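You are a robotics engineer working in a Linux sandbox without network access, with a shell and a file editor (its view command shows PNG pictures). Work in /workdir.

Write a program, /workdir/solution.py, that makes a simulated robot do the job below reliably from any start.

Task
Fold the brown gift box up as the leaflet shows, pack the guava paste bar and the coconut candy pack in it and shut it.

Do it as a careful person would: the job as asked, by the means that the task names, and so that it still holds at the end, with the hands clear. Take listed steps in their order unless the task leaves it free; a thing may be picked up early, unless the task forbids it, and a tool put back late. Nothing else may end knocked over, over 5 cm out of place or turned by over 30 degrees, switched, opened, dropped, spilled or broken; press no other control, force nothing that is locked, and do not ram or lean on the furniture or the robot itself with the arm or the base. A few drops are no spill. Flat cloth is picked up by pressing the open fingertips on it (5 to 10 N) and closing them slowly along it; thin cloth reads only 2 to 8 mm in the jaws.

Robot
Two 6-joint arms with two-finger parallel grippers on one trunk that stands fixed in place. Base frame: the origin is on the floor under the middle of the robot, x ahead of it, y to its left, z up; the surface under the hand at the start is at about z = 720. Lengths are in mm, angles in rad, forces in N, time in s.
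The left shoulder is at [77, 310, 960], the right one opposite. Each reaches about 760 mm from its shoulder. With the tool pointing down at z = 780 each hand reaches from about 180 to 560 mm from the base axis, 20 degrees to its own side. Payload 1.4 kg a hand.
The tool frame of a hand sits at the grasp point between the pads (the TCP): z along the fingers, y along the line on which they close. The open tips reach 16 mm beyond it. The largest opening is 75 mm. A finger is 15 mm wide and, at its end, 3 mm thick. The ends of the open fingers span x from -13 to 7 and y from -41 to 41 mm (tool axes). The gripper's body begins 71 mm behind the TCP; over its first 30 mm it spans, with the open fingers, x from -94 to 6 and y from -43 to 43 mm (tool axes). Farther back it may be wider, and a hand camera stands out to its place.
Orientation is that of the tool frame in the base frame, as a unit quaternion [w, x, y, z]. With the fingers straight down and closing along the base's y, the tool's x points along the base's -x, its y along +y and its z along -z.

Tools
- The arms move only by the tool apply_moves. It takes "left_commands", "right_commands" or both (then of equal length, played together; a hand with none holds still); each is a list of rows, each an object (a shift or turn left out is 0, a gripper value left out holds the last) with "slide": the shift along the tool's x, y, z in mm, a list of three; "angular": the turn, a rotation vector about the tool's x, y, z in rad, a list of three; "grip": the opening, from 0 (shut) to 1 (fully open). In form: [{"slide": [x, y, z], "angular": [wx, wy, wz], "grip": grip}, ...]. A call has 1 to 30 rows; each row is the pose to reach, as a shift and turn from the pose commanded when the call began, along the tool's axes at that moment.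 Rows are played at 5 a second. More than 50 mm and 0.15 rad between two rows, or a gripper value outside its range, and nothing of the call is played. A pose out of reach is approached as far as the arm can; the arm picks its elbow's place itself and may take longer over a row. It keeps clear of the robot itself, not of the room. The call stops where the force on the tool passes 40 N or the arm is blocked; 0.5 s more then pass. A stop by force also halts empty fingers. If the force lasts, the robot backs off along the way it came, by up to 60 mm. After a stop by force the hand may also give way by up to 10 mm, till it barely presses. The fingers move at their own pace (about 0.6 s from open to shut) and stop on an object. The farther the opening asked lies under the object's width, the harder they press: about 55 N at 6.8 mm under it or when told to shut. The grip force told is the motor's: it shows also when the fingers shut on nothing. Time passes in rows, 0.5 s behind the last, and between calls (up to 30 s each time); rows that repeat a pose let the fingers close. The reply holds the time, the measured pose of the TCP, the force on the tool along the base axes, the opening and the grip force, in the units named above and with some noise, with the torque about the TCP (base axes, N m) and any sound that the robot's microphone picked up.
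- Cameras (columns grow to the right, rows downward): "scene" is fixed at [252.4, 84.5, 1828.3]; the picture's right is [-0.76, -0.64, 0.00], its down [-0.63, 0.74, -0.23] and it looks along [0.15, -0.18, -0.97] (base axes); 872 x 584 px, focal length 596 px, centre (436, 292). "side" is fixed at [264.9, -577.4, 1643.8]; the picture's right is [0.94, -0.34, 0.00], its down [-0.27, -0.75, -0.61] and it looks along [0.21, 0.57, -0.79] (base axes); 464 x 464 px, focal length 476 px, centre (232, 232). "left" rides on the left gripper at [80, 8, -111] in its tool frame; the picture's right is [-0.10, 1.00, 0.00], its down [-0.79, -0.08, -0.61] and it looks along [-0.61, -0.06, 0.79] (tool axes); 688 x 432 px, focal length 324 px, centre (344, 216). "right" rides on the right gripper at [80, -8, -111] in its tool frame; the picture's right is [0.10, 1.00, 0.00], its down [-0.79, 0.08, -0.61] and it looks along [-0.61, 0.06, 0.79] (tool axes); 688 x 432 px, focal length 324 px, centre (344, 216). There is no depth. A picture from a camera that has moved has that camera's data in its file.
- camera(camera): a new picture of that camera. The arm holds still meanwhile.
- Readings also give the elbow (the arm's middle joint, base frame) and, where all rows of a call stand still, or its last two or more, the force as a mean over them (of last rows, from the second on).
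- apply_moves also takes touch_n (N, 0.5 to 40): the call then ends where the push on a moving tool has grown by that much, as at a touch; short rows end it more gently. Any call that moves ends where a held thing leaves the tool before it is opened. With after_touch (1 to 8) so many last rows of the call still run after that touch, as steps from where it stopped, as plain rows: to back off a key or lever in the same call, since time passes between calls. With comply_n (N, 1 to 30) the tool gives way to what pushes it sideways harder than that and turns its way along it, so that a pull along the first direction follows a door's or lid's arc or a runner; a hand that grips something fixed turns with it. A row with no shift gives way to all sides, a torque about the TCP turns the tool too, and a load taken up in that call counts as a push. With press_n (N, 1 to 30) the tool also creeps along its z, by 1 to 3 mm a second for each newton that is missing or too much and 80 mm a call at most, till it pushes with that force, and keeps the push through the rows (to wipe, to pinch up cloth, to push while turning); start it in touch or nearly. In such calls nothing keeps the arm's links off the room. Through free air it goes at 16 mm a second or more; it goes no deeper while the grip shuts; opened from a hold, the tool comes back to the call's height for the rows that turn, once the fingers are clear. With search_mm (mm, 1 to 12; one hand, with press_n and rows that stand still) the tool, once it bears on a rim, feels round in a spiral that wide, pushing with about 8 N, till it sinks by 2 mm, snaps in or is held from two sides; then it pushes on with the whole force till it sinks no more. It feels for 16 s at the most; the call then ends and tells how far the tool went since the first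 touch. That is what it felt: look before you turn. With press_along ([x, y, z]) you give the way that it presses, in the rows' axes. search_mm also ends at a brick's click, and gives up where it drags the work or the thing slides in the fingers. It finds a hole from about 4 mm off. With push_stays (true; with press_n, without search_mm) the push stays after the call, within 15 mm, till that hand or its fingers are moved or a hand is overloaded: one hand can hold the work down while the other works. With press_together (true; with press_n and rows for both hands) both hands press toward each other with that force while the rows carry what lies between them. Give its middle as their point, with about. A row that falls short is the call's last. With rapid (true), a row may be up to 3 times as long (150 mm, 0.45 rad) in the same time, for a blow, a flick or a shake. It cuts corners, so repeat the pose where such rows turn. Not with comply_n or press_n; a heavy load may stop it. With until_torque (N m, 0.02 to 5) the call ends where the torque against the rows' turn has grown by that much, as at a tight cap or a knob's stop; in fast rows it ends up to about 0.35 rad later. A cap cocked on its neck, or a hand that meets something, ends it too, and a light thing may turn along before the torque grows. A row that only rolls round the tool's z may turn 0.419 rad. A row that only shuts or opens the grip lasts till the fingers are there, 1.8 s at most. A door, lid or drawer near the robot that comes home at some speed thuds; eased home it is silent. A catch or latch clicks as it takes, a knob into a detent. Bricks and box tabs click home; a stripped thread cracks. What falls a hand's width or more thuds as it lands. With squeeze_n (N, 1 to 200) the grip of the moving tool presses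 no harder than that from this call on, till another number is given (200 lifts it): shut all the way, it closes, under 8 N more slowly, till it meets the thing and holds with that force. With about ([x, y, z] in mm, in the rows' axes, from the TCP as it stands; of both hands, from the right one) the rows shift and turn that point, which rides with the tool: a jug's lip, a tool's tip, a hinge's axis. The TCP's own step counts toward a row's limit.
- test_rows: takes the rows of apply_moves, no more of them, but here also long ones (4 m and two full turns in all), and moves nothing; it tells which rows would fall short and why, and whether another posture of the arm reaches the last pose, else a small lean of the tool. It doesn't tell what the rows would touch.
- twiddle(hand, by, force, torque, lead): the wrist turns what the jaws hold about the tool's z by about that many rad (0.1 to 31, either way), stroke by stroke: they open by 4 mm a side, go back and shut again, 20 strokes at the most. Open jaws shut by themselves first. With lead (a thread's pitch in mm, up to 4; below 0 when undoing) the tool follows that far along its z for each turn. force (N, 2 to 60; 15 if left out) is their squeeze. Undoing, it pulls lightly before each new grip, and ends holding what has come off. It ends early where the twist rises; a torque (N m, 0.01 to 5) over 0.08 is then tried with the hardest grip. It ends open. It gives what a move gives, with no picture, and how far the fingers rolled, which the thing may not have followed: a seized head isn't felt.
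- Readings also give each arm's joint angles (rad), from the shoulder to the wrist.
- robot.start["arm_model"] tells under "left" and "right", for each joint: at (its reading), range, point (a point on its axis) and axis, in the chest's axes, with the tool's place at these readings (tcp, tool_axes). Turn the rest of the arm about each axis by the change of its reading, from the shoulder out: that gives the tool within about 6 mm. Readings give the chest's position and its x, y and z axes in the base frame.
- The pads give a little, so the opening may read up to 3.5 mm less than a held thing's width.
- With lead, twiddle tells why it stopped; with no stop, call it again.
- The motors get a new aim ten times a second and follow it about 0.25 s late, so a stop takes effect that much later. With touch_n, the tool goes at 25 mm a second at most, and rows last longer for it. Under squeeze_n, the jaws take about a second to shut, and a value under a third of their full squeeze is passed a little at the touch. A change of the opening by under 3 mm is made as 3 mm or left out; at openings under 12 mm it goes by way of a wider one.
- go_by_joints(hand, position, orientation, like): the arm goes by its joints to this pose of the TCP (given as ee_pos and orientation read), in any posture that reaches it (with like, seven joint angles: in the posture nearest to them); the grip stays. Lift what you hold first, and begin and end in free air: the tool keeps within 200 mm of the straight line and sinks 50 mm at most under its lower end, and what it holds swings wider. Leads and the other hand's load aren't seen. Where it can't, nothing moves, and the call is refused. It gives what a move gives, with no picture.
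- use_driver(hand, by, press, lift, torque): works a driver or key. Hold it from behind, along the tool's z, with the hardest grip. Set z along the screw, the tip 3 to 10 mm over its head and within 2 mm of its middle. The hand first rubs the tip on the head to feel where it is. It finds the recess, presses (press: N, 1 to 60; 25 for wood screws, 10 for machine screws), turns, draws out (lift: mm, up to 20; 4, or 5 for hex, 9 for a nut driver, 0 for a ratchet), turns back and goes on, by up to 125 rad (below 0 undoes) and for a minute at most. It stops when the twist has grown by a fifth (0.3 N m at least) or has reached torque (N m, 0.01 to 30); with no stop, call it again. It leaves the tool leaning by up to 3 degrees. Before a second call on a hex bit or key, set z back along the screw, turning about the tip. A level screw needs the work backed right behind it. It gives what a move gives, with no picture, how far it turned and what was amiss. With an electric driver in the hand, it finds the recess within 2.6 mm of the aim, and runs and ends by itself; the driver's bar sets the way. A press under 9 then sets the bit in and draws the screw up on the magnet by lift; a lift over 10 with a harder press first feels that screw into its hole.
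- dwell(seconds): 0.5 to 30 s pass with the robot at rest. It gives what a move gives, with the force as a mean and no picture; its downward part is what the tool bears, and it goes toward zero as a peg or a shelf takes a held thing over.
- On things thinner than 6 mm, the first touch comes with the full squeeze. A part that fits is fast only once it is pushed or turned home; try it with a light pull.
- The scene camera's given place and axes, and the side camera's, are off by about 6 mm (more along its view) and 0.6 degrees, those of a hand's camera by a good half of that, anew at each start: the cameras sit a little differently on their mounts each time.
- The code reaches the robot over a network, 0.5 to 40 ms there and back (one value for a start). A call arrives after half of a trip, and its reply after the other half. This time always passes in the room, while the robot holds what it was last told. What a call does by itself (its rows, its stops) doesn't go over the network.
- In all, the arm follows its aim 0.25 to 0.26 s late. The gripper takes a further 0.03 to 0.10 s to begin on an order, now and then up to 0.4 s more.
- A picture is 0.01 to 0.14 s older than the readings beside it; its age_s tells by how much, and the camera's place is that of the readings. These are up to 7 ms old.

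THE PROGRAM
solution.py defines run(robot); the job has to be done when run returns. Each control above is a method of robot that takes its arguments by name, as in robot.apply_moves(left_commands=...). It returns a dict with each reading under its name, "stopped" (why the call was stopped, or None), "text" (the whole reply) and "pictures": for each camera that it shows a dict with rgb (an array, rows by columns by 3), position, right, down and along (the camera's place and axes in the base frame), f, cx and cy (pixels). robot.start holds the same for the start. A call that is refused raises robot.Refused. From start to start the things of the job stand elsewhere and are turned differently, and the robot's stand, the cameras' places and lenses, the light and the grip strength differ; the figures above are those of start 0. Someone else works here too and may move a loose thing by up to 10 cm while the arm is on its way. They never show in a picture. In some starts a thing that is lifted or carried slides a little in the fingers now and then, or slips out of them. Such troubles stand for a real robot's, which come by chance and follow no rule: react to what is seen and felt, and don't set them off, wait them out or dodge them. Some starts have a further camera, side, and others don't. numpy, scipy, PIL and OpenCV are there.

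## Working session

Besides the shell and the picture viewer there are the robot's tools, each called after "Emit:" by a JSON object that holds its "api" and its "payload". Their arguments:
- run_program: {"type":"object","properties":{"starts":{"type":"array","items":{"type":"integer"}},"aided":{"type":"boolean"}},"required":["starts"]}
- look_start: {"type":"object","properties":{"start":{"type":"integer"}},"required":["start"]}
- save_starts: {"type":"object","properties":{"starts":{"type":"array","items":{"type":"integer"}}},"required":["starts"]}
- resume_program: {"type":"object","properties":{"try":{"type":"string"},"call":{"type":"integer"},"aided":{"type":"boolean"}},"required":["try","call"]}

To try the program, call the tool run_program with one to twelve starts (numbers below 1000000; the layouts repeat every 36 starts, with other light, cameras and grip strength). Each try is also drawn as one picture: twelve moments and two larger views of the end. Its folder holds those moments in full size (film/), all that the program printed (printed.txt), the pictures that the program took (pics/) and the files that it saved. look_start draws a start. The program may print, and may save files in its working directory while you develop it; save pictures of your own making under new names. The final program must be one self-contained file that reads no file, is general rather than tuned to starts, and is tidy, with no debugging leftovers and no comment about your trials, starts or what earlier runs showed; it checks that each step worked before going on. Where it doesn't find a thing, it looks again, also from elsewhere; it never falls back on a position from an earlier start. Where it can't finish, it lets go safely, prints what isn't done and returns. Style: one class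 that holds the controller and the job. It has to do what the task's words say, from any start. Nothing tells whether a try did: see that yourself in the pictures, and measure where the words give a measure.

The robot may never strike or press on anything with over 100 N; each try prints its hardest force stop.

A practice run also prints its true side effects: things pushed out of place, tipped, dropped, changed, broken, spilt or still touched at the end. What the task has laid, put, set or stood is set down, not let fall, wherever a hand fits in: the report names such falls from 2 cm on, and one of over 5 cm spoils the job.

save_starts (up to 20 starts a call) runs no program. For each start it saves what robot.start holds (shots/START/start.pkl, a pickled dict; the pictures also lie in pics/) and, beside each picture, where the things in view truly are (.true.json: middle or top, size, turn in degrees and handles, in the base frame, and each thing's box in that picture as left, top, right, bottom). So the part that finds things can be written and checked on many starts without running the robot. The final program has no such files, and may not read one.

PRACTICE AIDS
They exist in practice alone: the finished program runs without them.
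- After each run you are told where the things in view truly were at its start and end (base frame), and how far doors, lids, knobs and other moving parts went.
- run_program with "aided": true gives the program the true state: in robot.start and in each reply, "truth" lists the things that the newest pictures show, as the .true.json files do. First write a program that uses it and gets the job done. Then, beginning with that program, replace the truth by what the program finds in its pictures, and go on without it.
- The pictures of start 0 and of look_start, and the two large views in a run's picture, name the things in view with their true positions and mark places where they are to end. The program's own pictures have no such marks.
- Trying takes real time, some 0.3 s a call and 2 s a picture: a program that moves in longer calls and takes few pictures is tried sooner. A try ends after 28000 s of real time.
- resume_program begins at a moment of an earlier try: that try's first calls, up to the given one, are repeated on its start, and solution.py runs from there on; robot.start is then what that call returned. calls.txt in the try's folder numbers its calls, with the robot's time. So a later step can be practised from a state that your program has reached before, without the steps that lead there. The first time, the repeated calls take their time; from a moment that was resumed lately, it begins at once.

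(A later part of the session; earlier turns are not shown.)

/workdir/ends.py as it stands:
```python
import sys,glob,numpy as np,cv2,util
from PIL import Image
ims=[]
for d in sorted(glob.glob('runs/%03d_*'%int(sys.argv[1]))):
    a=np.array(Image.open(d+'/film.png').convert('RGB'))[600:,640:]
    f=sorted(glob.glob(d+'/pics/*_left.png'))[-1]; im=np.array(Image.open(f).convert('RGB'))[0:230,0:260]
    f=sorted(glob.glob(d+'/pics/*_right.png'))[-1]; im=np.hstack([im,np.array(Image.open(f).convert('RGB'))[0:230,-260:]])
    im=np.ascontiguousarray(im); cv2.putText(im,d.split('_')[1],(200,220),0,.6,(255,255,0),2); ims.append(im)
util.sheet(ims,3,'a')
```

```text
start 186: the program ran to its end; ended at 852 s after 575 calls; force stops 0; side effects: none; picture: runs/104_start186/film.png
truly, at the start (base frame, mm): brown gift box middle [452.0, -65.0, 721.0], turned 60.0 degrees; guava paste bar middle [503.0, 244.0, 730.0], turned -75.0 degrees; brown gift box inside top [449.0, -63.0, 723.0], turned 60.0 degrees; coconut candy pack middle [455.0, -285.0, 729.0], turned 118.0 degrees; brown gift box left inner wall middle [359.0, -229.0, 721.0], turned to -0.0 degrees (shut 90.0, open 0.0); brown gift box left wall top middle [376.0, -200.0, 721.0], turned to -0.0 degrees (shut 90.0, open 0.0); brown gift box left outer wall middle [393.0, -169.0, 721.0], turned to -0.0 degrees (shut 90.0, open 0.0); brown gift box right lid wing middle [359.0, 103.0, 721.0], turned to 0.0 degrees (shut 90.0, open 0.0); brown gift box left front ear middle [470.0, -199.0, 721.0], turned to -0.0 degrees (shut 90.0, open 0.0); brown gift box left back ear middle [328.0, -118.0, 721.0], turned to 0.0 degrees (shut 90.0, open 0.0)
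truly, at the end (base frame, mm): brown gift box middle [433.0, 3.0, 721.0], turned -90.0 degrees; guava paste bar middle [434.0, 4.0, 733.0], turned -90.0 degrees; brown gift box inside top [437.0, 3.0, 723.0], turned -90.0 degrees; coconut candy pack middle [437.0, 5.0, 752.0], turned -90.0 degrees; brown gift box left wall top middle [433.0, 88.0, 784.0], turned to 94.8 degrees (shut 90.0, open 0.0); brown gift box right wall top middle [433.0, -82.0, 784.0], turned to 94.6 degrees (shut 90.0, open 0.0); brown gift box left front ear middle [404.0, 88.0, 752.0], turned to 89.4 degrees (shut 90.0, open 0.0); brown gift box left outer wall middle [433.0, 91.0, 753.0], turned to 89.6 degrees (shut 90.0, open 0.0); brown gift box right outer wall middle [433.0, -86.0, 753.0], turned to 89.6 degrees (shut 90.0, open 0.0); brown gift box right front ear middle [404.0, -82.0, 752.0], turned to 89.4 degrees (shut 90.0, open 0.0); brown gift box left inner wall middle [433.0, 84.0, 753.0], turned to 84.6 degrees (shut 90.0, open 0.0); brown gift box right inner wall middle [433.0, -79.0, 753.0], turned to 84.7 degrees (shut 90.0, open 0.0); brown gift box left lid wing middle [435.0, 79.0, 759.0], turned to 92.4 degrees (shut 90.0, open 0.0); brown gift box right lid wing middle [435.0, -72.0, 759.0], turned to 95.5 degrees (shut 90.0, open 0.0); brown gift box left back ear middle [461.0, 88.0, 751.0], turned to 89.5 degrees (shut 90.0, open 0.0); brown gift box lid middle [433.0, 3.0, 782.0], turned to 91.4 degrees (shut 90.0, open 0.0)
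truly, parts that move: brown gift box left inner wall turns from 90 (shut) to 0 (open) degrees: -0 at the start, -0 to 109.9 on the way, 84.6 at the end; brown gift box left wall top turns from 90 (shut) to 0 (open) degrees: -0 at the start, -0 to 99.4 on the way, 94.8 at the end; brown gift box left outer wall turns from 90 (shut) to 0 (open) degrees: -0 at the start, -0 to 90.4 on the way, 89.6 at the end; brown gift box right lid wing turns from 90 (shut) to 0 (open) degrees: 0 at the start, -1 to 167 on the way, 95.5 at the end; brown gift box left front ear turns from 90 (shut) to 0 (open) degrees: -0 at the start, -0 to 150.4 on the way, 89.4 at the end; brown gift box left back ear turns from 90 (shut) to 0 (open) degrees: 0 at the start, -72.3 to 147.5 on the way, 89.5 at the end; brown gift box lid turns from 90 (shut) to 0 (open) degrees: -0 at the start, -51 to 91.4 on the way, 91.4 at the end; brown gift box left lid wing turns from 90 (shut) to 0 (open) degrees: 0 at the start, 0 to 162.3 on the way, 92.4 at the end
The box is folded, packed and shut.

start 187: the program ran to its end; ended at 878 s after 587 calls; force stops 0; side effects: none; picture: runs/104_start187/film.png
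truly, at the start (base frame, mm): brown gift box middle [520.0, -36.0, 721.0], turned 102.0 degrees; guava paste bar middle [497.0, 243.0, 730.0], turned 7.0 degrees; brown gift box inside top [516.0, -37.0, 723.0], turned 102.0 degrees; coconut candy pack middle [537.0, -293.0, 729.0], turned 1.0 degrees; brown gift box tuck flap middle [283.0, -85.0, 721.0], turned to -0.0 degrees (shut 90.0, open 0.0); brown gift box lid middle [359.0, -70.0, 721.0], turned to -0.0 degrees (shut 90.0, open 0.0); brown gift box left lid wing middle [379.0, -168.0, 721.0], turned to 0.0 degrees (shut 90.0, open 0.0); brown gift box back wall middle [438.0, -53.0, 721.0], turned to -0.0 degrees (shut 90.0, open 0.0); brown gift box right lid wing middle [339.0, 28.0, 721.0], turned to 0.0 degrees (shut 90.0, open 0.0); brown gift box left back ear middle [462.0, -158.0, 721.0], turned to 0.0 degrees (shut 90.0, open 0.0); brown gift box right back ear middle [418.0, 52.0, 721.0], turned to 0.0 degrees (shut 90.0, open 0.0); brown gift box left outer wall middle [544.0, -154.0, 721.0], turned to -0.0 degrees (shut 90.0, open 0.0); brown gift box left wall top middle [551.0, -188.0, 721.0], turned to -0.0 degrees (shut 90.0, open 0.0); brown gift box left inner wall middle [558.0, -221.0, 721.0], turned to -0.0 degrees (shut 90.0, open 0.0); brown gift box right outer wall middle [496.0, 81.0, 721.0], turned to -0.0 degrees (shut 90.0, open 0.0); brown gift box right wall top middle [488.0, 115.0, 721.0], turned to -0.0 degrees (shut 90.0, open 0.0)
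truly, at the end (base frame, mm): brown gift box middle [431.0, -1.0, 721.0], turned -91.0 degrees; guava paste bar middle [434.0, -1.0, 733.0], turned -91.0 degrees; brown gift box inside top [435.0, -1.0, 723.0], turned -91.0 degrees; coconut candy pack middle [434.0, 1.0, 752.0], turned 89.0 degrees; brown gift box left wall top middle [433.0, 84.0, 784.0], turned to 94.8 degrees (shut 90.0, open 0.0); brown gift box right wall top middle [429.0, -86.0, 784.0], turned to 94.6 degrees (shut 90.0, open 0.0); brown gift box left front ear middle [403.0, 85.0, 752.0], turned to 89.4 degrees (shut 90.0, open 0.0); brown gift box left outer wall middle [433.0, 88.0, 753.0], turned to 89.6 degrees (shut 90.0, open 0.0); brown gift box right outer wall middle [429.0, -89.0, 753.0], turned to 89.6 degrees (shut 90.0, open 0.0); brown gift box right front ear middle [400.0, -85.0, 752.0], turned to 89.4 degrees (shut 90.0, open 0.0); brown gift box left inner wall middle [433.0, 81.0, 753.0], turned to 84.5 degrees (shut 90.0, open 0.0); brown gift box right inner wall middle [429.0, -82.0, 753.0], turned to 84.7 degrees (shut 90.0, open 0.0); brown gift box left lid wing middle [434.0, 73.0, 759.0], turned to 97.1 degrees (shut 90.0, open 0.0); brown gift box right lid wing middle [431.0, -76.0, 759.0], turned to 94.9 degrees (shut 90.0, open 0.0); brown gift box left back ear middle [461.0, 84.0, 751.0], turned to 89.5 degrees (shut 90.0, open 0.0); brown gift box right back ear middle [458.0, -86.0, 751.0], turned to 89.5 degrees (shut 90.0, open 0.0)
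truly, parts that move: brown gift box tuck flap turns from 90 (shut) to 0 (open) degrees: -0 at the start, -0 to 118.8 on the way, 88.1 at the end; brown gift box lid turns from 90 (shut) to 0 (open) degrees: -0 at the start, -53.2 to 91.5 on the way, 91.4 at the end; brown gift box left lid wing turns from 90 (shut) to 0 (open) degrees: 0 at the start, 0 to 167.4 on the way, 97.1 at the end; brown gift box back wall turns from 90 (shut) to 0 (open) degrees: -0 at the start, -0 to 159.6 on the way, 90.8 at the end; brown gift box right lid wing turns from 90 (shut) to 0 (open) degrees: 0 at the start, -1.4 to 167.7 on the way, 94.9 at the end; brown gift box left back ear turns from 90 (shut) to 0 (open) degrees: 0 at the start, -73 to 140.4 on the way, 89.5 at the end; brown gift box right back ear turns from 90 (shut) to 0 (open) degrees: 0 at the start, -73 to 148.9 on the way, 89.5 at the end; brown gift box left outer wall turns from 90 (shut) to 0 (open) degrees: -0 at the start, -0 to 90.4 on the way, 89.6 at the end
Trying again to fold the right back ear panel: the front wall is not in the fingers.
Trying again to fold the right back ear panel: a pose is out of reach.
The box is folded, packed and shut.

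start 190: the program ran to its end; ended at 883 s after 589 calls; force stops 0; side effects: none; picture: runs/104_start190/film.png
truly, at the start (base frame, mm): brown gift box middle [446.0, -78.0, 721.0], turned -106.0 degrees; guava paste bar middle [681.0, 137.0, 730.0], turned -170.0 degrees; brown gift box inside top [450.0, -79.0, 723.0], turned -106.0 degrees; coconut candy pack middle [597.0, -360.0, 729.0], turned 147.0 degrees; brown gift box right inner wall middle [394.0, -259.0, 721.0], turned to -0.0 degrees (shut 90.0, open 0.0); brown gift box right wall top middle [404.0, -227.0, 721.0], turned to -0.0 degrees (shut 90.0, open 0.0); brown gift box right outer wall middle [413.0, -193.0, 721.0], turned to -0.0 degrees (shut 90.0, open 0.0); brown gift box right front ear middle [338.0, -159.0, 721.0], turned to -0.0 degrees (shut 90.0, open 0.0)
truly, at the end (base frame, mm): brown gift box middle [421.0, 0.0, 722.0], turned -91.0 degrees; guava paste bar middle [423.0, 0.0, 733.0], turned 89.0 degrees; brown gift box inside top [425.0, 0.0, 723.0], turned -91.0 degrees; coconut candy pack middle [423.0, -3.0, 752.0], turned -91.0 degrees; brown gift box right wall top middle [420.0, -85.0, 784.0], turned to 94.5 degrees (shut 90.0, open 0.0); brown gift box left wall top middle [422.0, 85.0, 784.0], turned to 94.8 degrees (shut 90.0, open 0.0); brown gift box right outer wall middle [420.0, -88.0, 753.0], turned to 89.6 degrees (shut 90.0, open 0.0); brown gift box right front ear middle [391.0, -85.0, 752.0], turned to 89.4 degrees (shut 90.0, open 0.0); brown gift box left front ear middle [393.0, 86.0, 752.0], turned to 89.4 degrees (shut 90.0, open 0.0); brown gift box left outer wall middle [422.0, 89.0, 753.0], turned to 89.6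 degrees (shut 90.0, open 0.0); brown gift box right inner wall middle [420.0, -81.0, 753.0], turned to 84.9 degrees (shut 90.0, open 0.0); brown gift box right lid wing middle [422.0, -75.0, 759.0], turned to 95.4 degrees (shut 90.0, open 0.0); brown gift box right back ear middle [448.0, -85.0, 751.0], turned to 89.5 degrees (shut 90.0, open 0.0); brown gift box left inner wall middle [422.0, 82.0, 753.0], turned to 84.5 degrees (shut 90.0, open 0.0); brown gift box left lid wing middle [424.0, 75.0, 759.0], turned to 95.5 degrees (shut 90.0, open 0.0); brown gift box left back ear middle [451.0, 85.0, 751.0], turned to 89.5 degrees (shut 90.0, open 0.0)
truly, parts that move: brown gift box right inner wall turns from 90 (shut) to 0 (open) degrees: -0 at the start, -0 to 109.1 on the way, 84.9 at the end; brown gift box right wall top turns from 90 (shut) to 0 (open) degrees: -0 at the start, -0 to 99.3 on the way, 94.5 at the end; brown gift box right outer wall turns from 90 (shut) to 0 (open) degrees: -0 at the start, -0.4 to 90.4 on the way, 89.6 at the end; brown gift box right front ear turns from 90 (shut) to 0 (open) degrees: -0 at the start, -0 to 149.9 on the way, 89.4 at the end; brown gift box right back ear turns from 90 (shut) to 0 (open) degrees: 0 at the start, -37 to 146.9 on the way, 89.5 at the end; brown gift box front wall turns from 90 (shut) to 0 (open) degrees: 0 at the start, 0 to 91.2 on the way, 89.2 at the end; brown gift box left front ear turns from 90 (shut) to 0 (open) degrees: -0 at the start, -0 to 153.8 on the way, 89.4 at the end; brown gift box left outer wall turns from 90 (shut) to 0 (open) degrees: -0 at the start, -0 to 90.4 on the way, 89.6 at the end
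Trying again to pack the guava paste bar: the guava paste bar does not lie within reach.
The box is folded, packed and shut.

start 197: the program ran to its end; ended at 835 s after 566 calls; force stops 0; side effects: none; picture: runs/104_start197/film.png
truly, at the start (base frame, mm): brown gift box middle [448.0, 0.0, 721.0], turned 0.0 degrees; guava paste bar middle [489.0, 355.0, 730.0], turned 16.0 degrees; brown gift box inside top [448.0, 4.0, 723.0], turned 0.0 degrees; coconut candy pack middle [376.0, -320.0, 729.0], turned 54.0 degrees; brown gift box left front ear middle [341.0, -82.0, 721.0], turned to -0.0 degrees (shut 90.0, open 0.0); brown gift box left outer wall middle [328.0, -1.0, 721.0], turned to -0.0 degrees (shut 90.0, open 0.0); brown gift box left wall top middle [293.0, -1.0, 721.0], turned to -0.0 degrees (shut 90.0, open 0.0); brown gift box left inner wall middle [259.0, -1.0, 721.0], turned to -0.0 degrees (shut 90.0, open 0.0); brown gift box front wall middle [449.0, -83.0, 721.0], turned to 0.0 degrees (shut 90.0, open 0.0); brown gift box left back ear middle [340.0, 81.0, 721.0], turned to 0.0 degrees (shut 90.0, open 0.0); brown gift box back wall middle [447.0, 83.0, 721.0], turned to -0.0 degrees (shut 90.0, open 0.0); brown gift box right front ear middle [556.0, -81.0, 721.0], turned to -0.0 degrees (shut 90.0, open 0.0); brown gift box right outer wall middle [568.0, 1.0, 721.0], turned to -0.0 degrees (shut 90.0, open 0.0); brown gift box left lid wing middle [347.0, 164.0, 721.0], turned to 0.0 degrees (shut 90.0, open 0.0); brown gift box tuck flap middle [446.0, 242.0, 721.0], turned to -0.0 degrees (shut 90.0, open 0.0); brown gift box lid middle [447.0, 164.0, 721.0], turned to -0.0 degrees (shut 90.0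, open 0.0)
truly, at the end (base frame, mm): brown gift box middle [429.0, -2.0, 721.0], turned -92.0 degrees; guava paste bar middle [428.0, -4.0, 733.0], turned -93.0 degrees; brown gift box inside top [433.0, -2.0, 723.0], turned -92.0 degrees; coconut candy pack middle [430.0, -1.0, 752.0], turned 88.0 degrees; brown gift box right wall top middle [427.0, -87.0, 784.0], turned to 94.5 degrees (shut 90.0, open 0.0); brown gift box left wall top middle [432.0, 83.0, 784.0], turned to 94.3 degrees (shut 90.0, open 0.0); brown gift box right outer wall middle [427.0, -90.0, 753.0], turned to 89.6 degrees (shut 90.0, open 0.0); brown gift box right front ear middle [397.0, -86.0, 752.0], turned to 89.5 degrees (shut 90.0, open 0.0); brown gift box right inner wall middle [427.0, -83.0, 753.0], turned to 84.8 degrees (shut 90.0, open 0.0); brown gift box right lid wing middle [428.0, -76.0, 759.0], turned to 97.9 degrees (shut 90.0, open 0.0); brown gift box left front ear middle [403.0, 84.0, 752.0], turned to 89.4 degrees (shut 90.0, open 0.0); brown gift box right back ear middle [455.0, -88.0, 751.0], turned to 89.5 degrees (shut 90.0, open 0.0); brown gift box left outer wall middle [432.0, 87.0, 753.0], turned to 89.6 degrees (shut 90.0, open 0.0); brown gift box left inner wall middle [432.0, 79.0, 753.0], turned to 85.0 degrees (shut 90.0, open 0.0); brown gift box left lid wing middle [433.0, 73.0, 759.0], turned to 94.2 degrees (shut 90.0, open 0.0); brown gift box left back ear middle [460.0, 82.0, 751.0], turned to 89.5 degrees (shut 90.0, open 0.0)
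truly, parts that move: brown gift box left front ear turns from 90 (shut) to 0 (open) degrees: -0 at the start, -0 to 150.5 on the way, 89.4 at the end; brown gift box left outer wall turns from 90 (shut) to 0 (open) degrees: -0 at the start, -0 to 90.4 on the way, 89.6 at the end; brown gift box left wall top turns from 90 (shut) to 0 (open) degrees: -0 at the start, -0 to 99.4 on the way, 94.3 at the end; brown gift box left inner wall turns from 90 (shut) to 0 (open) degrees: -0 at the start, -0 to 109.7 on the way, 85 at the end; brown gift box front wall turns from 90 (shut) to 0 (open) degrees: 0 at the start, 0 to 91.2 on the way, 89.2 at the end; brown gift box left back ear turns from 90 (shut) to 0 (open) degrees: 0 at the start, -73 to 147.8 on the way, 89.5 at the end; brown gift box back wall turns from 90 (shut) to 0 (open) degrees: -0 at the start, -0 to 159.6 on the way, 91 at the end; brown gift box right front ear turns from 90 (shut) to 0 (open) degrees: -0 at the start, -0 to 156.5 on the way, 89.5 at the end
The box is folded, packed and shut.

start 198: the program ran to its end; ended at 881 s after 583 calls; force stops 0; side effects: none; picture: runs/104_start198/film.png
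truly, at the start (base frame, mm): brown gift box middle [539.0, -194.0, 721.0], turned 50.0 degrees; guava paste bar middle [598.0, 166.0, 730.0], turned -112.0 degrees; brown gift box inside top [535.0, -191.0, 723.0], turned 50.0 degrees; coconut candy pack middle [572.0, -413.0, 729.0], turned -52.0 degrees; brown gift box left inner wall middle [418.0, -339.0, 721.0], turned to -0.0 degrees (shut 90.0, open 0.0); brown gift box left wall top middle [440.0, -313.0, 721.0], turned to -0.0 degrees (shut 90.0, open 0.0); brown gift box left outer wall middle [462.0, -286.0, 721.0], turned to -0.0 degrees (shut 90.0, open 0.0); brown gift box left front ear middle [533.0, -329.0, 721.0], turned to -0.0 degrees (shut 90.0, open 0.0)
truly, at the end (base frame, mm): brown gift box middle [425.0, 4.0, 722.0], turned -91.0 degrees; guava paste bar middle [427.0, 6.0, 733.0], turned 91.0 degrees; brown gift box inside top [429.0, 4.0, 723.0], turned -91.0 degrees; coconut candy pack middle [428.0, 4.0, 752.0], turned 90.0 degrees; brown gift box left wall top middle [425.0, 89.0, 784.0], turned to 94.8 degrees (shut 90.0, open 0.0); brown gift box right wall top middle [424.0, -81.0, 784.0], turned to 94.5 degrees (shut 90.0, open 0.0); brown gift box left front ear middle [396.0, 89.0, 752.0], turned to 89.4 degrees (shut 90.0, open 0.0); brown gift box left outer wall middle [425.0, 92.0, 753.0], turned to 89.6 degrees (shut 90.0, open 0.0); brown gift box left inner wall middle [425.0, 85.0, 753.0], turned to 84.5 degrees (shut 90.0, open 0.0); brown gift box left lid wing middle [427.0, 78.0, 759.0], turned to 96.4 degrees (shut 90.0, open 0.0); brown gift box right outer wall middle [424.0, -85.0, 753.0], turned to 89.6 degrees (shut 90.0, open 0.0); brown gift box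 right front ear middle [395.0, -81.0, 752.0], turned to 89.4 degrees (shut 90.0, open 0.0); brown gift box left back ear middle [454.0, 89.0, 751.0], turned to 89.5 degrees (shut 90.0, open 0.0); brown gift box right inner wall middle [424.0, -78.0, 753.0], turned to 84.9 degrees (shut 90.0, open 0.0); brown gift box right lid wing middle [425.0, -71.0, 759.0], turned to 95.8 degrees (shut 90.0, open 0.0); brown gift box right back ear middle [452.0, -82.0, 751.0], turned to 89.5 degrees (shut 90.0, open 0.0)
truly, parts that move: brown gift box left inner wall turns from 90 (shut) to 0 (open) degrees: -0 at the start, -0 to 108.7 on the way, 84.5 at the end; brown gift box left wall top turns from 90 (shut) to 0 (open) degrees: -0 at the start, -0 to 99.5 on the way, 94.8 at the end; brown gift box left outer wall turns from 90 (shut) to 0 (open) degrees: -0 at the start, -0.3 to 90.4 on the way, 89.6 at the end; brown gift box left front ear turns from 90 (shut) to 0 (open) degrees: -0 at the start, -0 to 152.3 on the way, 89.4 at the end; brown gift box left back ear turns from 90 (shut) to 0 (open) degrees: 0 at the start, -41.7 to 149.3 on the way, 89.5 at the end; brown gift box left lid wing turns from 90 (shut) to 0 (open) degrees: 0 at the start, -1.2 to 165.6 on the way, 96.4 at the end; brown gift box tuck flap turns from 90 (shut) to 0 (open) degrees: -0 at the start, -0 to 123.4 on the way, 88.1 at the end; brown gift box lid turns from 90 (shut) to 0 (open) degrees: -0 at the start, -50 to 91.5 on the way, 91.4 at the end
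The box is folded, packed and shut.

start 199: the program ran to its end; ended at 673 s after 423 calls; force stops 1, the hardest at 40 N; side effects: none; picture: runs/104_start199/film.png
truly, at the start (base frame, mm): brown gift box middle [337.0, 17.0, 721.0], turned -71.0 degrees; guava paste bar middle [584.0, 294.0, 730.0], turned 7.0 degrees; brown gift box inside top [341.0, 19.0, 723.0], turned -71.0 degrees; coconut candy pack middle [570.0, -366.0, 729.0], turned -40.0 degrees; brown gift box left inner wall middle [276.0, 196.0, 721.0], turned to -0.0 degrees (shut 90.0, open 0.0); brown gift box left wall top middle [287.0, 164.0, 721.0], turned to -0.0 degrees (shut 90.0, open 0.0); brown gift box left outer wall middle [298.0, 131.0, 721.0], turned to -0.0 degrees (shut 90.0, open 0.0); brown gift box left back ear middle [379.0, 145.0, 721.0], turned to 0.0 degrees (shut 90.0, open 0.0); brown gift box right inner wall middle [398.0, -161.0, 721.0], turned to -0.0 degrees (shut 90.0, open 0.0); brown gift box left lid wing middle [460.0, 165.0, 721.0], turned to 0.0 degrees (shut 90.0, open 0.0)
truly, at the end (base frame, mm): brown gift box middle [426.0, -5.0, 721.0], turned -90.0 degrees; guava paste bar middle [584.0, 294.0, 730.0], turned 7.0 degrees; brown gift box inside top [430.0, -5.0, 723.0], turned -90.0 degrees; coconut candy pack middle [570.0, -366.0, 729.0], turned -40.0 degrees; brown gift box right inner wall middle [426.0, -194.0, 722.0], turned to 0.0 degrees (shut 90.0, open 0.0); brown gift box left wall top middle [425.0, 132.0, 766.0], turned to 37.8 degrees (shut 90.0, open 0.0); brown gift box left inner wall middle [425.0, 106.0, 785.0], turned to 71.6 degrees (shut 90.0, open 0.0); brown gift box right lid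 wing middle [489.0, -105.0, 834.0], turned to -0.1 degrees (shut 90.0, open 0.0); brown gift box right wall top middle [426.0, -160.0, 722.0], turned to -0.0 degrees (shut 90.0, open 0.0); brown gift box left lid wing middle [488.0, 95.0, 834.0], turned to 0.1 degrees (shut 90.0, open 0.0); brown gift box right front ear middle [356.0, -112.0, 745.0], turned to 0.0 degrees (shut 90.0, open 0.0); brown gift box left outer wall middle [425.0, 108.0, 742.0], turned to 40.7 degrees (shut 90.0, open 0.0); brown gift box right outer wall middle [426.0, -125.0, 722.0], turned to 0.5 degrees (shut 90.0, open 0.0); brown gift box right back ear middle [485.0, -112.0, 751.0], turned to -10.8 degrees (shut 90.0, open 0.0); brown gift box left front ear middle [373.0, 80.0, 759.0], turned to 89.3 degrees (shut 90.0, open 0.0); brown gift box left back ear middle [458.0, 85.0, 754.0], turned to 78.5 degrees (shut 90.0, open 0.0)
truly, parts that move: brown gift box left inner wall turns from 90 (shut) to 0 (open) degrees: -0 at the start, -0 to 121.4 on the way, 71.6 at the end; brown gift box left wall top turns from 90 (shut) to 0 (open) degrees: -0 at the start, -0 to 74.7 on the way, 37.8 at the end; brown gift box left outer wall turns from 90 (shut) to 0 (open) degrees: -0 at the start, -0 to 90.5 on the way, 40.7 at the end; brown gift box left back ear turns from 90 (shut) to 0 (open) degrees: 0 at the start, -29.9 to 138.2 on the way, 78.5 at the end; brown gift box right inner wall turns from 90 (shut) to 0 (open) degrees: -0 at the start, -0 to -0 on the way, 0 at the end; brown gift box left lid wing turns from 90 (shut) to 0 (open) degrees: 0 at the start, 0 to 0.1 on the way, 0.1 at the end; brown gift box right wall top turns from 90 (shut) to 0 (open) degrees: -0 at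 the start, -0.1 to -0 on the way, -0 at the end; brown gift box left front ear turns from 90 (shut) to 0 (open) degrees: -0 at the start, -0 to 152.4 on the way, 89.3 at the end
Trying again to fold the front panel: a move was stopped: stopped in row 1 (left hand): the force on the tool passed its limit at 40 N (the readings are from after the stop); the commanded pose is now the measured one.
Trying again to lock the left side wall: a move was stopped: stopped in row 4 (left hand): the arm was blocked; the commanded pose is now the measured one.
Not done: could not lock the left side wall.

start 200: the program ran to its end; ended at 881 s after 593 calls; force stops 0; side effects: none; picture: runs/104_start200/film.png
truly, at the start (base frame, mm): brown gift box middle [288.0, -16.0, 721.0], turned -101.0 degrees; guava paste bar middle [381.0, 323.0, 730.0], turned -3.0 degrees; brown gift box inside top [292.0, -16.0, 723.0], turned -101.0 degrees; coconut candy pack middle [345.0, -253.0, 729.0], turned -159.0 degrees; brown gift box right back ear middle [348.0, -137.0, 721.0], turned to 0.0 degrees (shut 90.0, open 0.0); brown gift box right lid wing middle [431.0, -145.0, 721.0], turned to 0.0 degrees (shut 90.0, open 0.0); brown gift box right wall top middle [259.0, -168.0, 721.0], turned to -0.0 degrees (shut 90.0, open 0.0); brown gift box right outer wall middle [266.0, -134.0, 721.0], turned to -0.0 degrees (shut 90.0, open 0.0); brown gift box right inner wall middle [253.0, -201.0, 721.0], turned to -0.0 degrees (shut 90.0, open 0.0); brown gift box left inner wall middle [324.0, 170.0, 721.0], turned to -0.0 degrees (shut 90.0, open 0.0); brown gift box left wall top middle [318.0, 136.0, 721.0], turned to -0.0 degrees (shut 90.0, open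 0.0); brown gift box left outer wall middle [311.0, 102.0, 721.0], turned to -0.0 degrees (shut 90.0, open 0.0); brown gift box back wall middle [370.0, -31.0, 721.0], turned to -0.0 degrees (shut 90.0, open 0.0); brown gift box left back ear middle [389.0, 75.0, 721.0], turned to 0.0 degrees (shut 90.0, open 0.0); brown gift box lid middle [450.0, -47.0, 721.0], turned to -0.0 degrees (shut 90.0, open 0.0); brown gift box right front ear middle [188.0, -106.0, 721.0], turned to -0.0 degrees (shut 90.0, open 0.0)
truly, at the end (base frame, mm): brown gift box middle [424.0, -4.0, 722.0], turned -91.0 degrees; guava paste bar middle [426.0, -6.0, 733.0], turned -91.0 degrees; brown gift box inside top [428.0, -4.0, 723.0], turned -91.0 degrees; coconut candy pack middle [425.0, -6.0, 752.0], turned -91.0 degrees; brown gift box right wall top middle [423.0, -89.0, 784.0], turned to 94.6 degrees (shut 90.0, open 0.0); brown gift box left wall top middle [426.0, 81.0, 784.0], turned to 94.8 degrees (shut 90.0, open 0.0); brown gift box right outer wall middle [423.0, -93.0, 753.0], turned to 89.6 degrees (shut 90.0, open 0.0); brown gift box right front ear middle [394.0, -89.0, 752.0], turned to 89.4 degrees (shut 90.0, open 0.0); brown gift box right inner wall middle [423.0, -86.0, 753.0], turned to 84.8 degrees (shut 90.0, open 0.0); brown gift box left front ear middle [397.0, 81.0, 752.0], turned to 89.4 degrees (shut 90.0, open 0.0); brown gift box left outer wall middle [426.0, 84.0, 753.0], turned to 89.6 degrees (shut 90.0, open 0.0); brown gift box right lid wing middle [425.0, -78.0, 759.0], turned to 96.9 degrees (shut 90.0, open 0.0); brown gift box right back ear middle [451.0, -90.0, 751.0], turned to 89.5 degrees (shut 90.0, open 0.0); brown gift box left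 inner wall middle [426.0, 77.0, 753.0], turned to 84.5 degrees (shut 90.0, open 0.0); brown gift box left lid wing middle [427.0, 70.0, 759.0], turned to 97.7 degrees (shut 90.0, open 0.0); brown gift box left back ear middle [454.0, 80.0, 751.0], turned to 89.5 degrees (shut 90.0, open 0.0)
truly, parts that move: brown gift box right back ear turns from 90 (shut) to 0 (open) degrees: 0 at the start, -72.9 to 146.3 on the way, 89.5 at the end; brown gift box right lid wing turns from 90 (shut) to 0 (open) degrees: 0 at the start, 0 to 167.1 on the way, 96.9 at the end; brown gift box right wall top turns from 90 (shut) to 0 (open) degrees: -0 at the start, -0 to 99.3 on the way, 94.6 at the end; brown gift box right outer wall turns from 90 (shut) to 0 (open) degrees: -0 at the start, -0 to 90.4 on the way, 89.6 at the end; brown gift box right inner wall turns from 90 (shut) to 0 (open) degrees: -0 at the start, -0 to 109.1 on the way, 84.8 at the end; brown gift box left inner wall turns from 90 (shut) to 0 (open) degrees: -0 at the start, -0 to 107.8 on the way, 84.5 at the end; brown gift box left wall top turns from 90 (shut) to 0 (open) degrees: -0 at the start, -0 to 99.5 on the way, 94.8 at the end; brown gift box left outer wall turns from 90 (shut) to 0 (open) degrees: -0 at the start, -0 to 90.4 on the way, 89.6 at the end
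Trying again to pack the guava paste bar: the guava paste bar does not lie within reach.
The box is folded, packed and shut.

start 202: the program ran to its end; ended at 855 s after 577 calls; force stops 0; side effects: none; picture: runs/104_start202/film.png
truly, at the start (base frame, mm): brown gift box middle [533.0, -57.0, 721.0], turned 128.0 degrees; guava paste bar middle [433.0, 207.0, 730.0], turned 117.0 degrees; brown gift box inside top [530.0, -59.0, 723.0], turned 128.0 degrees; coconut candy pack middle [408.0, -343.0, 729.0], turned -72.0 degrees; brown gift box tuck flap middle [342.0, -205.0, 721.0], turned to -0.0 degrees (shut 90.0, open 0.0); brown gift box lid middle [403.0, -157.0, 721.0], turned to -0.0 degrees (shut 90.0, open 0.0); brown gift box right lid wing middle [342.0, -78.0, 721.0], turned to 0.0 degrees (shut 90.0, open 0.0); brown gift box left lid wing middle [464.0, -237.0, 721.0], turned to 0.0 degrees (shut 90.0, open 0.0); brown gift box back wall middle [467.0, -108.0, 721.0], turned to -0.0 degrees (shut 90.0, open 0.0); brown gift box right back ear middle [403.0, -22.0, 721.0], turned to 0.0 degrees (shut 90.0, open 0.0); brown gift box left back ear middle [534.0, -192.0, 721.0], turned to 0.0 degrees (shut 90.0, open 0.0); brown gift box right outer wall middle [460.0, 38.0, 721.0], turned to -0.0 degrees (shut 90.0, open 0.0); brown gift box left outer wall middle [606.0, -152.0, 721.0], turned to -0.0 degrees (shut 90.0, open 0.0); brown gift box right wall top middle [438.0, 66.0, 721.0], turned to -0.0 degrees (shut 90.0, open 0.0); brown gift box left wall top middle [628.0, -179.0, 721.0], turned to -0.0 degrees (shut 90.0, open 0.0); brown gift box right inner wall middle [417.0, 92.0, 721.0], turned to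 -0.0 degrees (shut 90.0, open 0.0)
truly, at the end (base frame, mm): brown gift box middle [422.0, -7.0, 721.0], turned -92.0 degrees; coconut candy pack middle [425.0, -10.0, 752.0], turned 88.0 degrees; brown gift box right wall top middle [420.0, -92.0, 784.0], turned to 94.2 degrees (shut 90.0, open 0.0); brown gift box left wall top middle [425.0, 79.0, 784.0], turned to 94.8 degrees (shut 90.0, open 0.0); brown gift box right outer wall middle [420.0, -95.0, 753.0], turned to 89.6 degrees (shut 90.0, open 0.0); brown gift box right front ear middle [390.0, -91.0, 752.0], turned to 89.4 degrees (shut 90.0, open 0.0); brown gift box right inner wall middle [420.0, -88.0, 753.0], turned to 85.2 degrees (shut 90.0, open 0.0); brown gift box right lid wing middle [421.0, -81.0, 759.0], turned to 97.2 degrees (shut 90.0, open 0.0); brown gift box right back ear middle [448.0, -92.0, 751.0], turned to 89.5 degrees (shut 90.0, open 0.0); brown gift box left front ear middle [395.0, 79.0, 752.0], turned to 89.4 degrees (shut 90.0, open 0.0); brown gift box left outer wall middle [425.0, 82.0, 753.0], turned to 89.6 degrees (shut 90.0, open 0.0); brown gift box left inner wall middle [425.0, 75.0, 753.0], turned to 84.5 degrees (shut 90.0, open 0.0); brown gift box left lid wing middle [426.0, 68.0, 759.0], turned to 96.1 degrees (shut 90.0, open 0.0); brown gift box left back ear middle [453.0, 78.0, 751.0], turned to 89.5 degrees (shut 90.0, open 0.0); brown gift box lid middle [422.0, -7.0, 782.0], turned to 91.4 degrees (shut 90.0, open 0.0); brown gift box front wall middle [370.0, -5.0, 753.0], turned to 89.2 degrees (shut 90.0, open 0.0)
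truly, parts that move: brown gift box tuck flap turns from 90 (shut) to 0 (open) degrees: -0 at the start, -0 to 115.2 on the way, 88.1 at the end; brown gift box lid turns from 90 (shut) to 0 (open) degrees: -0 at the start, -51 to 91.5 on the way, 91.4 at the end; brown gift box right lid wing turns from 90 (shut) to 0 (open) degrees: 0 at the start, -1.1 to 167.1 on the way, 97.2 at the end; brown gift box left lid wing turns from 90 (shut) to 0 (open) degrees: 0 at the start, -1.3 to 167 on the way, 96.1 at the end; brown gift box back wall turns from 90 (shut) to 0 (open) degrees: -0 at the start, -0.1 to 153 on the way, 91.1 at the end; brown gift box right back ear turns from 90 (shut) to 0 (open) degrees: 0 at the start, -51.4 to 153.7 on the way, 89.5 at the end; brown gift box left back ear turns from 90 (shut) to 0 (open) degrees: 0 at the start, -51.4 to 141.8 on the way, 89.5 at the end; brown gift box right outer wall turns from 90 (shut) to 0 (open) degrees: -0 at the start, -0.3 to 90.4 on the way, 89.6 at the end
The box is folded, packed and shut.

start 203: the program ran to its end; ended at 871 s after 580 calls; force stops 0; side effects: none; picture: runs/104_start203/film.png
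truly, at the start (base frame, mm): brown gift box middle [386.0, -27.0, 721.0], turned -86.0 degrees; guava paste bar middle [491.0, 278.0, 730.0], turned -20.0 degrees; brown gift box inside top [389.0, -26.0, 723.0], turned -86.0 degrees; coconut candy pack middle [396.0, -377.0, 729.0], turned 73.0 degrees; brown gift box right front ear middle [312.0, -140.0, 721.0], turned to -0.0 degrees (shut 90.0, open 0.0); brown gift box right outer wall middle [394.0, -146.0, 721.0], turned to -0.0 degrees (shut 90.0, open 0.0); brown gift box right wall top middle [397.0, -181.0, 721.0], turned to -0.0 degrees (shut 90.0, open 0.0); brown gift box front wall middle [303.0, -33.0, 721.0], turned to 0.0 degrees (shut 90.0, open 0.0); brown gift box right inner wall middle [400.0, -215.0, 721.0], turned to -0.0 degrees (shut 90.0, open 0.0); brown gift box left front ear middle [296.0, 75.0, 721.0], turned to -0.0 degrees (shut 90.0, open 0.0); brown gift box right back ear middle [475.0, -128.0, 721.0], turned to 0.0 degrees (shut 90.0, open 0.0); brown gift box left outer wall middle [377.0, 93.0, 721.0], turned to -0.0 degrees (shut 90.0, open 0.0); brown gift box left wall top middle [374.0, 128.0, 721.0], turned to -0.0 degrees (shut 90.0, open 0.0); brown gift box left inner wall middle [371.0, 162.0, 721.0], turned to -0.0 degrees (shut 90.0, open 0.0); brown gift box back wall middle [468.0, -20.0, 721.0], turned to -0.0 degrees (shut 90.0, open 0.0); brown gift box left back ear middle [459.0, 87.0, 721.0], turned to 0.0 degrees (shut 90.0, open 0.0)
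truly, at the end (base frame, mm): brown gift box middle [416.0, 1.0, 721.0], turned -89.0 degrees; guava paste bar middle [417.0, 0.0, 733.0], turned -89.0 degrees; brown gift box inside top [420.0, 1.0, 723.0], turned -89.0 degrees; coconut candy pack middle [419.0, 1.0, 752.0], turned 91.0 degrees; brown gift box right wall top middle [417.0, -84.0, 784.0], turned to 94.6 degrees (shut 90.0, open 0.0); brown gift box left wall top middle [415.0, 86.0, 784.0], turned to 94.0 degrees (shut 90.0, open 0.0); brown gift box right outer wall middle [417.0, -88.0, 753.0], turned to 89.6 degrees (shut 90.0, open 0.0); brown gift box right front ear middle [388.0, -84.0, 752.0], turned to 89.5 degrees (shut 90.0, open 0.0); brown gift box left outer wall middle [415.0, 90.0, 753.0], turned to 89.6 degrees (shut 90.0, open 0.0); brown gift box left front ear middle [386.0, 86.0, 752.0], turned to 89.4 degrees (shut 90.0, open 0.0); brown gift box right inner wall middle [417.0, -80.0, 753.0], turned to 84.8 degrees (shut 90.0, open 0.0); brown gift box right lid wing middle [418.0, -73.0, 759.0], turned to 98.3 degrees (shut 90.0, open 0.0); brown gift box right back ear middle [445.0, -84.0, 751.0], turned to 89.5 degrees (shut 90.0, open 0.0); brown gift box left inner wall middle [415.0, 82.0, 753.0], turned to 85.4 degrees (shut 90.0, open 0.0); brown gift box left lid wing middle [416.0, 77.0, 759.0], turned to 93.2 degrees (shut 90.0, open 0.0); brown gift box left back ear middle [443.0, 86.0, 751.0], turned to 89.5 degrees (shut 90.0, open 0.0)
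truly, parts that move: brown gift box right front ear turns from 90 (shut) to 0 (open) degrees: -0 at the start, -0 to 155.8 on the way, 89.5 at the end; brown gift box right outer wall turns from 90 (shut) to 0 (open) degrees: -0 at the start, -0 to 90.4 on the way, 89.6 at the end; brown gift box right wall top turns from 90 (shut) to 0 (open) degrees: -0 at the start, -0 to 99.4 on the way, 94.6 at the end; brown gift box front wall turns from 90 (shut) to 0 (open) degrees: 0 at the start, 0 to 91.2 on the way, 89.2 at the end; brown gift box right inner wall turns from 90 (shut) to 0 (open) degrees: -0 at the start, -0 to 109 on the way, 84.8 at the end; brown gift box left front ear turns from 90 (shut) to 0 (open) degrees: -0 at the start, -0 to 153 on the way, 89.4 at the end; brown gift box right back ear turns from 90 (shut) to 0 (open) degrees: 0 at the start, -74.7 to 144.1 on the way, 89.5 at the end; brown gift box left outer wall turns from 90 (shut) to 0 (open) degrees: -0 at the start, -0 to 90.4 on the way, 89.6 at the end
The box is folded, packed and shut.
```

```bash
cd /workdir && python ends.py 104 && cp v/a.png v/ends104.png && cat src/f_sides.py
```

```text
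    # ---- The side walls. Each hand works on its own side while the other holds the box.

    def fold_ear(self, hand, name):
        """Sweeps an ear far inward with the shut fingertips, so that it springs back to square."""
        s = SIGN[hand]

        def key(angle, gap=0):
            crease = self.hinge(name, angle)
            point = at(crease, (0, 34, -1.5 - gap))
            point += crease[:3, 0] * (TABLE + 22 - point[2]) / crease[2, 0]
            rotation = self.box['pose'][:3, :3] @ (
                lean(90 + 90 * s, 40) if 'front' in name
                else lean(90 + s * np.interp(angle, (30, 140), (90, 52)), 53, 90 * s))
            normal = crease[:3, 2]
            return frame(rotation, point - normal * (np.abs(normal @ rotation[:, :2]) @ (5.5, 2.6)), TIP), 0

        self.hold_box(OTHER[hand])
        start = min(self.angle(name), 75)
        gap = np.interp(start, (-40, 0), (27, 14))
        self.travel(hand, backed(key(start, gap)[0], 60), 0)
        self.look_again(hand)
        self.track(hand, (backed(key(start, gap)[0], 30), 0), key(start, gap), step=15)
        self.track(hand, *map(key, np.arange(135, start, -20)[::-1]), key(152), key(152), gain=0.7, step=7)
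        self.wait(5)
        self.move(hand, *map(key, range(135, 70, -15)), key(70, 10), (backed(key(70, 10)[0], 60), 0), step=12)
        self.expect(**{name: 87})
        self.withdraw(hand)
        self.observe(hand, unsure=['back', name])

    def straighten_back(self, hand):
        """Pushes the back wall upright, so that its ear comes to lie within the side wall's reach."""
        s = SIGN[hand]

        def key(angle, gap=0):
            rotation = self.box['pose'][:3, :3] @ lean(90 + 90 * s, 63, 90 * s)
            return frame(rotation, at(self.hinge('back', angle), (76 * s, 32, -7.5 - gap)), TIP), 0

        start = key(min(self.angle('back') - 12, 60), 12)
        self.travel(hand, backed(start[0], 90), 0)
        self.move(hand, start)
        self.move(hand, key(65), key(80), step=6)
        self.track(hand, key(90), key(93), key(93), gain=0.8)
        self.move(hand, key(80), key(68), key(65, 5), (backed(key(65, 5)[0], 90), 0), step=8)
        self.expect(back=88)

    def side_key(self, hand, point, tilt, width=0, beta=24, along=15, rows=1):
        """The upper fingertip at a point (out, up) from the side wall's crease."""
        s = SIGN[hand]
        rotation = rx(-tilt) @ ry(s * beta) @ axes((0, 0, -1), (0, -s, 0))
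        return self.hinge(f'{hand} outer', 0) @ frame(rotation, (s * along, *point), finger(s, width)), width, rows

    @staticmethod
    def inner_point(outer, bend):
        """The middle of the inner wall, for an angle of the outer wall and the bend between the two."""
        return 63 * cos_sin(outer) + 7 * cos_sin(outer + bend / 2) + 35 * cos_sin(outer + bend)

    def raise_side(self, hand):
        """Gets a fingertip under the side wall while the box is tipped up, and stands the wall upright."""
        first = not self.latched

        def under(angle, width=0):
            return self.side_key(hand, self.inner_point(angle, 10) + 2 * cos_sin(angle - 80), 63, width)

        beside, above = self.side_key(hand, (160, 25), 60), self.side_key(hand, (160, 90), 55)
        self.travel(hand, self.side_key(hand, (150, 60), 55, along=25)[0], 0)
        self.look_again(hand)
        self.work_wall(self.wall_key(88, height=1.5, rows=4), self.wall_key(90, height=32 if first else 22))
        self.move(hand, *[self.side_key(hand, point, 63, 0, 10, 25)
                          for point in ((150, 15), (145, 7), (100, 7), (100, 20))], step=12)
        wall = 78 if first else 88.5
        self.work_wall(self.wall_key(wall, height=1.5), self.wall_key(wall, 20, rows=5))
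        if first:
            self.move(hand, *map(under, (15, 20, 25, 30, 35, 40, 45, 50, 40, 30, 20, 12)), beside, above, step=10)
            self.expect(**{f'{hand} outer': 17})
            self.work_wall(self.wall_key(87.5, 20, rows=4))
            self.straighten_back(hand)
            self.travel(hand, above[0], 0)
            self.look_again(hand)
            self.move(hand, beside, under(10), step=15)
        self.move(hand, *[under(angle, np.interp(angle, (30, 75), (0, 60))) for angle in range(15, 90, 5)],
                  self.side_key(hand, self.inner_point(88, 10) + (2, 0), 63, 60), step=8)

    def roll_side(self, hand):
        """The lower finger backs the outer wall while the upper one rolls the inner wall over and in."""

        def rolled(bend):
            upper = self.inner_point(90, bend) + 1.5 * cos_sin(bend) + (0, np.interp(bend, (60, 120), (0, 3)))
            lower = (np.interp(bend, (10, 60, 120, 160), (24, 8, 3, 1.5)), np.interp(bend, (10, 90, 180), (48, 42, 31)))
            out, up = lower - upper
            return self.side_key(hand, upper, np.degrees(np.arctan2(-up, out)), np.hypot(out, up),
                                 np.interp(bend, (60, 145), (24, 32)), np.interp(bend, (60, 145), (15, 8)), 2)

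        self.track(hand, *map(rolled, range(25, 150, 15)), gain=0.5)

    def squeeze_side(self, hand):
        """One finger backs the outer wall's top; the other pushes the inner wall home and strokes it down."""

        def key(height, width, rows=3, tilt=0):
            return self.side_key(hand, (2.5 - width, height), tilt, width, 32, 2, rows)

        def stroke(outward, weight):
            pose = self.side_key(hand, (-8, 20), -6, 14.5, 32, 2)[0]
            force = self.box['pose'][:3, :3] @ (SIGN[hand] * outward, 0, -weight)
            return self.pushing(hand, pose, force), 14.5, 4

        if at(self.aim[hand], TIP)[2] > TABLE + 70:
            self.travel(hand, key(85, 30)[0], 30)
            self.look_again(hand)
            self.track(hand, key(75, 30), gain=0.8)
        self.track(hand, key(24, 30, 4), key(12, 30, 4), gain=0.5)
        self.move(hand, key(12, 26), key(13, 23), key(15, 20), key(17, 17, tilt=-3), step=8)
        clicks = self.clicks
        for outward in (5, 8):
            if self.clicks == clicks:
                self.track(hand, stroke(0, 0), stroke(0, 0))
                self.move(hand, stroke(outward, 0))
            for weight in (3, 6, 9, 12):
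                if self.clicks == clicks and at(self.pose[hand], TIP)[2] > TABLE + 12:
                    self.move(hand, stroke(outward, weight))
        self.move(hand, (self.pose[hand], 14.5, 3), key(20, 30, 4))
        self.move(hand, (raised(self.aim[hand], 75), 30))

    def seat_side(self, hand):
        """Presses on top of the rolled wall, so that its tab goes deep into the floor's slot."""
        s = SIGN[hand]

        def key(height, weight=0, rows=1):
            pose = self.on_box(lean(90 + 72 * s, 72, 90 * s), (72 * s, -2, height))
            return self.bearing(hand, pose, weight, TIP - (0, 0, 8)), 0, rows

        self.travel(hand, key(92)[0], 0)
        self.move(hand, key(76), key(69, rows=2), key(67, 4, 3), key(66, 9, 3), key(66, 14, 3), key(66, 14, 2),
                  key(69, rows=3), key(92), step=15)

    def stands(self, side):
        return self.angle(f'{side} outer') > 80 and self.angle(f'{side} strip') + self.angle(f'{side} inner') > 150

    def build_side(self, hand):
        creases = {f'{hand} {name}': angle for name, angle in SIDE_CREASES.items()}
        self.hold_box(OTHER[hand])
        self.begun.update(creases)
        clicks = self.clicks
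        if not self.stands(hand):
            self.raise_side(hand)
            self.roll_side(hand)
        self.squeeze_side(hand)
        self.expect(**creases)
        self.seat_side(hand)
        self.withdraw(hand)
        if self.clicks > clicks:
            self.latched.append(hand)
            self.expect(back=89, **creases)
        self.observe(hand, unsure=['back', *list(creases)[:3]])

    # ---- The lid.

    def fold_tuck(self, hand):
        """Grips the tuck flap by its faces, and bends the lid back and the flap far over."""
        s = SIGN[hand]

        def key(lid, tuck, width, rows=1, out=0):
            rotation = rz(-58 * s) @ axes((0, -1, 0), (0, 0, s))
            return backed(self.hinge('tuck', tuck, lid=lid) @ frame(rotation, (42 * s, 30, 0), TIP), out), width, rows

        self.hold_box(OTHER[hand])
        self.travel(hand, key(self.angle('lid'), self.angle('tuck'), 40, out=60)[0], 40)
        self.look_again(hand)
        start = np.array([self.angle('lid'), self.angle('tuck')])
        self.track(hand, key(*start, 40, out=20), key(*start, 40))
        self.move(hand, key(*start, 15, 2), key(*start, 0, 4), squeeze_n=20)
        if self.opening(hand) > 0.8:
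            self.move(hand, *[key(*start + share * ((-62, 118) - start), 0, 2)
                              for share in (0.15, 0.3, 0.45, 0.6, 0.8, 1, 1)], step=10)
            self.wait(2)
            self.move(hand, key(-45, 90, 0), key(-32, 68, 0, 3), step=12)
            self.expect(lid=-25, tuck=60)
        unsure = ['lid'] if self.opening(hand) > 0.8 else ['lid', 'tuck']
        self.move(hand, (self.aim[hand], 40, 4), (backed(self.aim[hand], 70), 40), step=12, squeeze_n=200)
        self.withdraw(hand)
        self.observe(hand, unsure=unsure)

    def fold_wing(self, hand):
        """One finger backs the lid while the other sweeps the wing far over."""
        s, name = SIGN[hand], f'{hand} wing'

        def key(out, ahead, width, along=42, force=(0, 0), rows=1):
            lid = self.hinge('lid')
            rotation = self.box['pose'][:3, :3] @ rx(self.angle('lid')) @ lean(90 + 78 * s, 72)
            tip = finger(np.sign(rotation[:, 1] @ lid[:3, 2]), width)
            pose = frame(rotation, at(lid, (s * out, along, ahead)), tip)
            return self.pushing(hand, pose, lid[:3, :3] @ (s * force[0], 0, force[1]), tip), width, rows

        def swept(angle, effort=1, rows=1):
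            radius, lead, gap, along, force = (np.interp(angle, (0, 15, 60, 90, 120, 160), values) for values in (
                (44, 44, 44, 41, 35, 31), (0, 8, 8, 3, 1, 1.5), (16, 16, 16, 12, 6, 2.5), (42, 42, 40, 42, 42, 42),
                (1, 1.5, 3, 3, 2.5, 2)))
            cos, sin = cos_sin(angle)
            ahead = radius * sin + lead
            push = effort * force * np.array([-sin, max(cos, 0)])
            return key(76.5 + radius * cos, ahead, ahead + gap, along, push, rows)

        self.hold_box(OTHER[hand])
        self.travel(hand, key(165, -14, 6, 70)[0], 6)
        self.look_again(hand)
        self.track(hand, key(140, -14, 6), key(121, -14, 6), gain=0.7)
        self.track(hand, *map(swept, (0, 15, 30, 45, 60, 75, 90, 105, 120, 140)), swept(152, rows=2),
                   swept(158, rows=3), gain=0.3)
        self.wait(3)
        self.move(hand, *[swept(angle, 0) for angle in (140, 120, 105, 90)], key(100, 41, 53), key(150, 41, 53, 75),
                  step=10)
        self.expect(**{name: 92})
        self.withdraw(hand)
        self.observe(hand, unsure=['lid', name])

    def lid_rotation(self, hand, pitch):
        return self.box['pose'][:3, :3] @ rx(pitch) @ lean(90 + 90 * SIGN[hand], np.interp(pitch, (10, 40), (32, 18)))

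    def lid_key(self, hand, lid, force=1.5, height=0, width=70, pitch=10):
        """The rear fingertip on the lid's outside."""
        s = SIGN[hand]
        crease, tip = self.hinge('lid', lid), finger(-s, width)
        pose = frame(self.lid_rotation(hand, pitch), at(crease, (10 * s, 70, -3.5)) + (0, 0, height), tip)
        return self.pushing(hand, pose, force * crease[:3, 2], tip), width, 2

    def tuck_in(self, hand):
        """Leads the lid down by the tuck flap, and pinches the flap in behind the front wall."""
        s, helper = SIGN[hand], OTHER[hand]

        def pin(height, weight=0, rows=1):
            pose = self.on_box(lean(90 - 85 * s, 56), (-85.5 * s, -26, height), (5, 0, 15))
            return self.bearing(helper, pose, weight), 30, rows

        def on_tuck(lid, tuck, radius, width, pitch, height=0, force=(0, 0), rows=1):
            point = at(self.hinge('tuck', tuck, lid=lid), (10 * s, radius, -1.5)) + (0, 0, height)
            pose = frame(self.lid_rotation(hand, pitch), point, finger(s, width))
            return self.pushing(hand, pose, self.hinge('lid', lid)[:3, :3] @ (0, -force[0], force[1])), width, rows

        def pinched(lid, tuck, radius, gap=0):
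            pose = inv(self.hinge('lid', lid)) @ on_tuck(lid, tuck, radius, 0, lid - 18)[0]
            width = min((at(pose, TIP)[2] + 3) / abs(pose[2, 1]) + gap, 72)
            return on_tuck(lid, tuck, radius, width, lid - 18, force=(2, 1), rows=2)

        self.release_box()
        self.travel(helper, pin(110)[0], 30)
        self.look_again(helper)
        self.track(helper, pin(80), pin(70), gain=0.8)
        self.move(helper, pin(65, rows=2), pin(64, 14, 4))
        self.travel(hand, on_tuck(self.angle('lid'), self.angle('tuck') - 5, 36, 72, 18, 40)[0], 72)
        self.look_again(hand)
        lid, tuck = self.angle('lid'), self.angle('tuck')
        stages = [*np.linspace((min(lid, 10), tuck + 5, 36, 72, 18), (10, 80, 36, 72, 8), 4)[1:],
                  (20, 84, 38, 72, 8), (30, 90, 38, 60, 12)]
        self.track(hand, on_tuck(lid, tuck, 36, 72, 18, 8), *[on_tuck(*stage) for stage in stages if stage[0] > lid],
                   pinched(38, 100, 38, 6), pinched(44, 120, 38), pinched(52, 124, 37), pinched(58, 122, 36),
                   pinched(64, 118, 34), gain=0.5)
        self.track(hand, self.lid_key(hand, 66, width=42, pitch=38), self.lid_key(hand, 68, width=55, pitch=24),
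                   self.lid_key(hand, 70), gain=0.3)
        self.move(helper, pin(66, rows=3), (raised(backed(pin(66)[0], 50), 20), 30))

    def shut_lid(self, hand):
        """Presses the lid home; first tucks its flap in, unless that is done."""
        self.begun.add('lid')
        if self.angle('lid') > 68:
            self.travel(hand, self.lid_key(hand, self.angle('lid'), 0, 50)[0], 70)
            self.look_again(hand)
        else:
            self.tuck_in(hand)
        self.track(hand, self.lid_key(hand, 80), self.lid_key(hand, 88), gain=0.4)
        self.move(hand, self.lid_key(hand, 90, 4), self.lid_key(hand, 90, 8), self.lid_key(hand, 90, 8), step=8)
        self.wait(3)
        self.move(hand, *[self.lid_key(hand, 90, 0, height) for height in (0, 30, 90)], step=10)
        self.expect(lid=89, tuck=90)
        self.withdraw(*HANDS)
        self.measure_lid(self.observe(*HANDS, unsure=['lid', 'tuck'])[1:])
```

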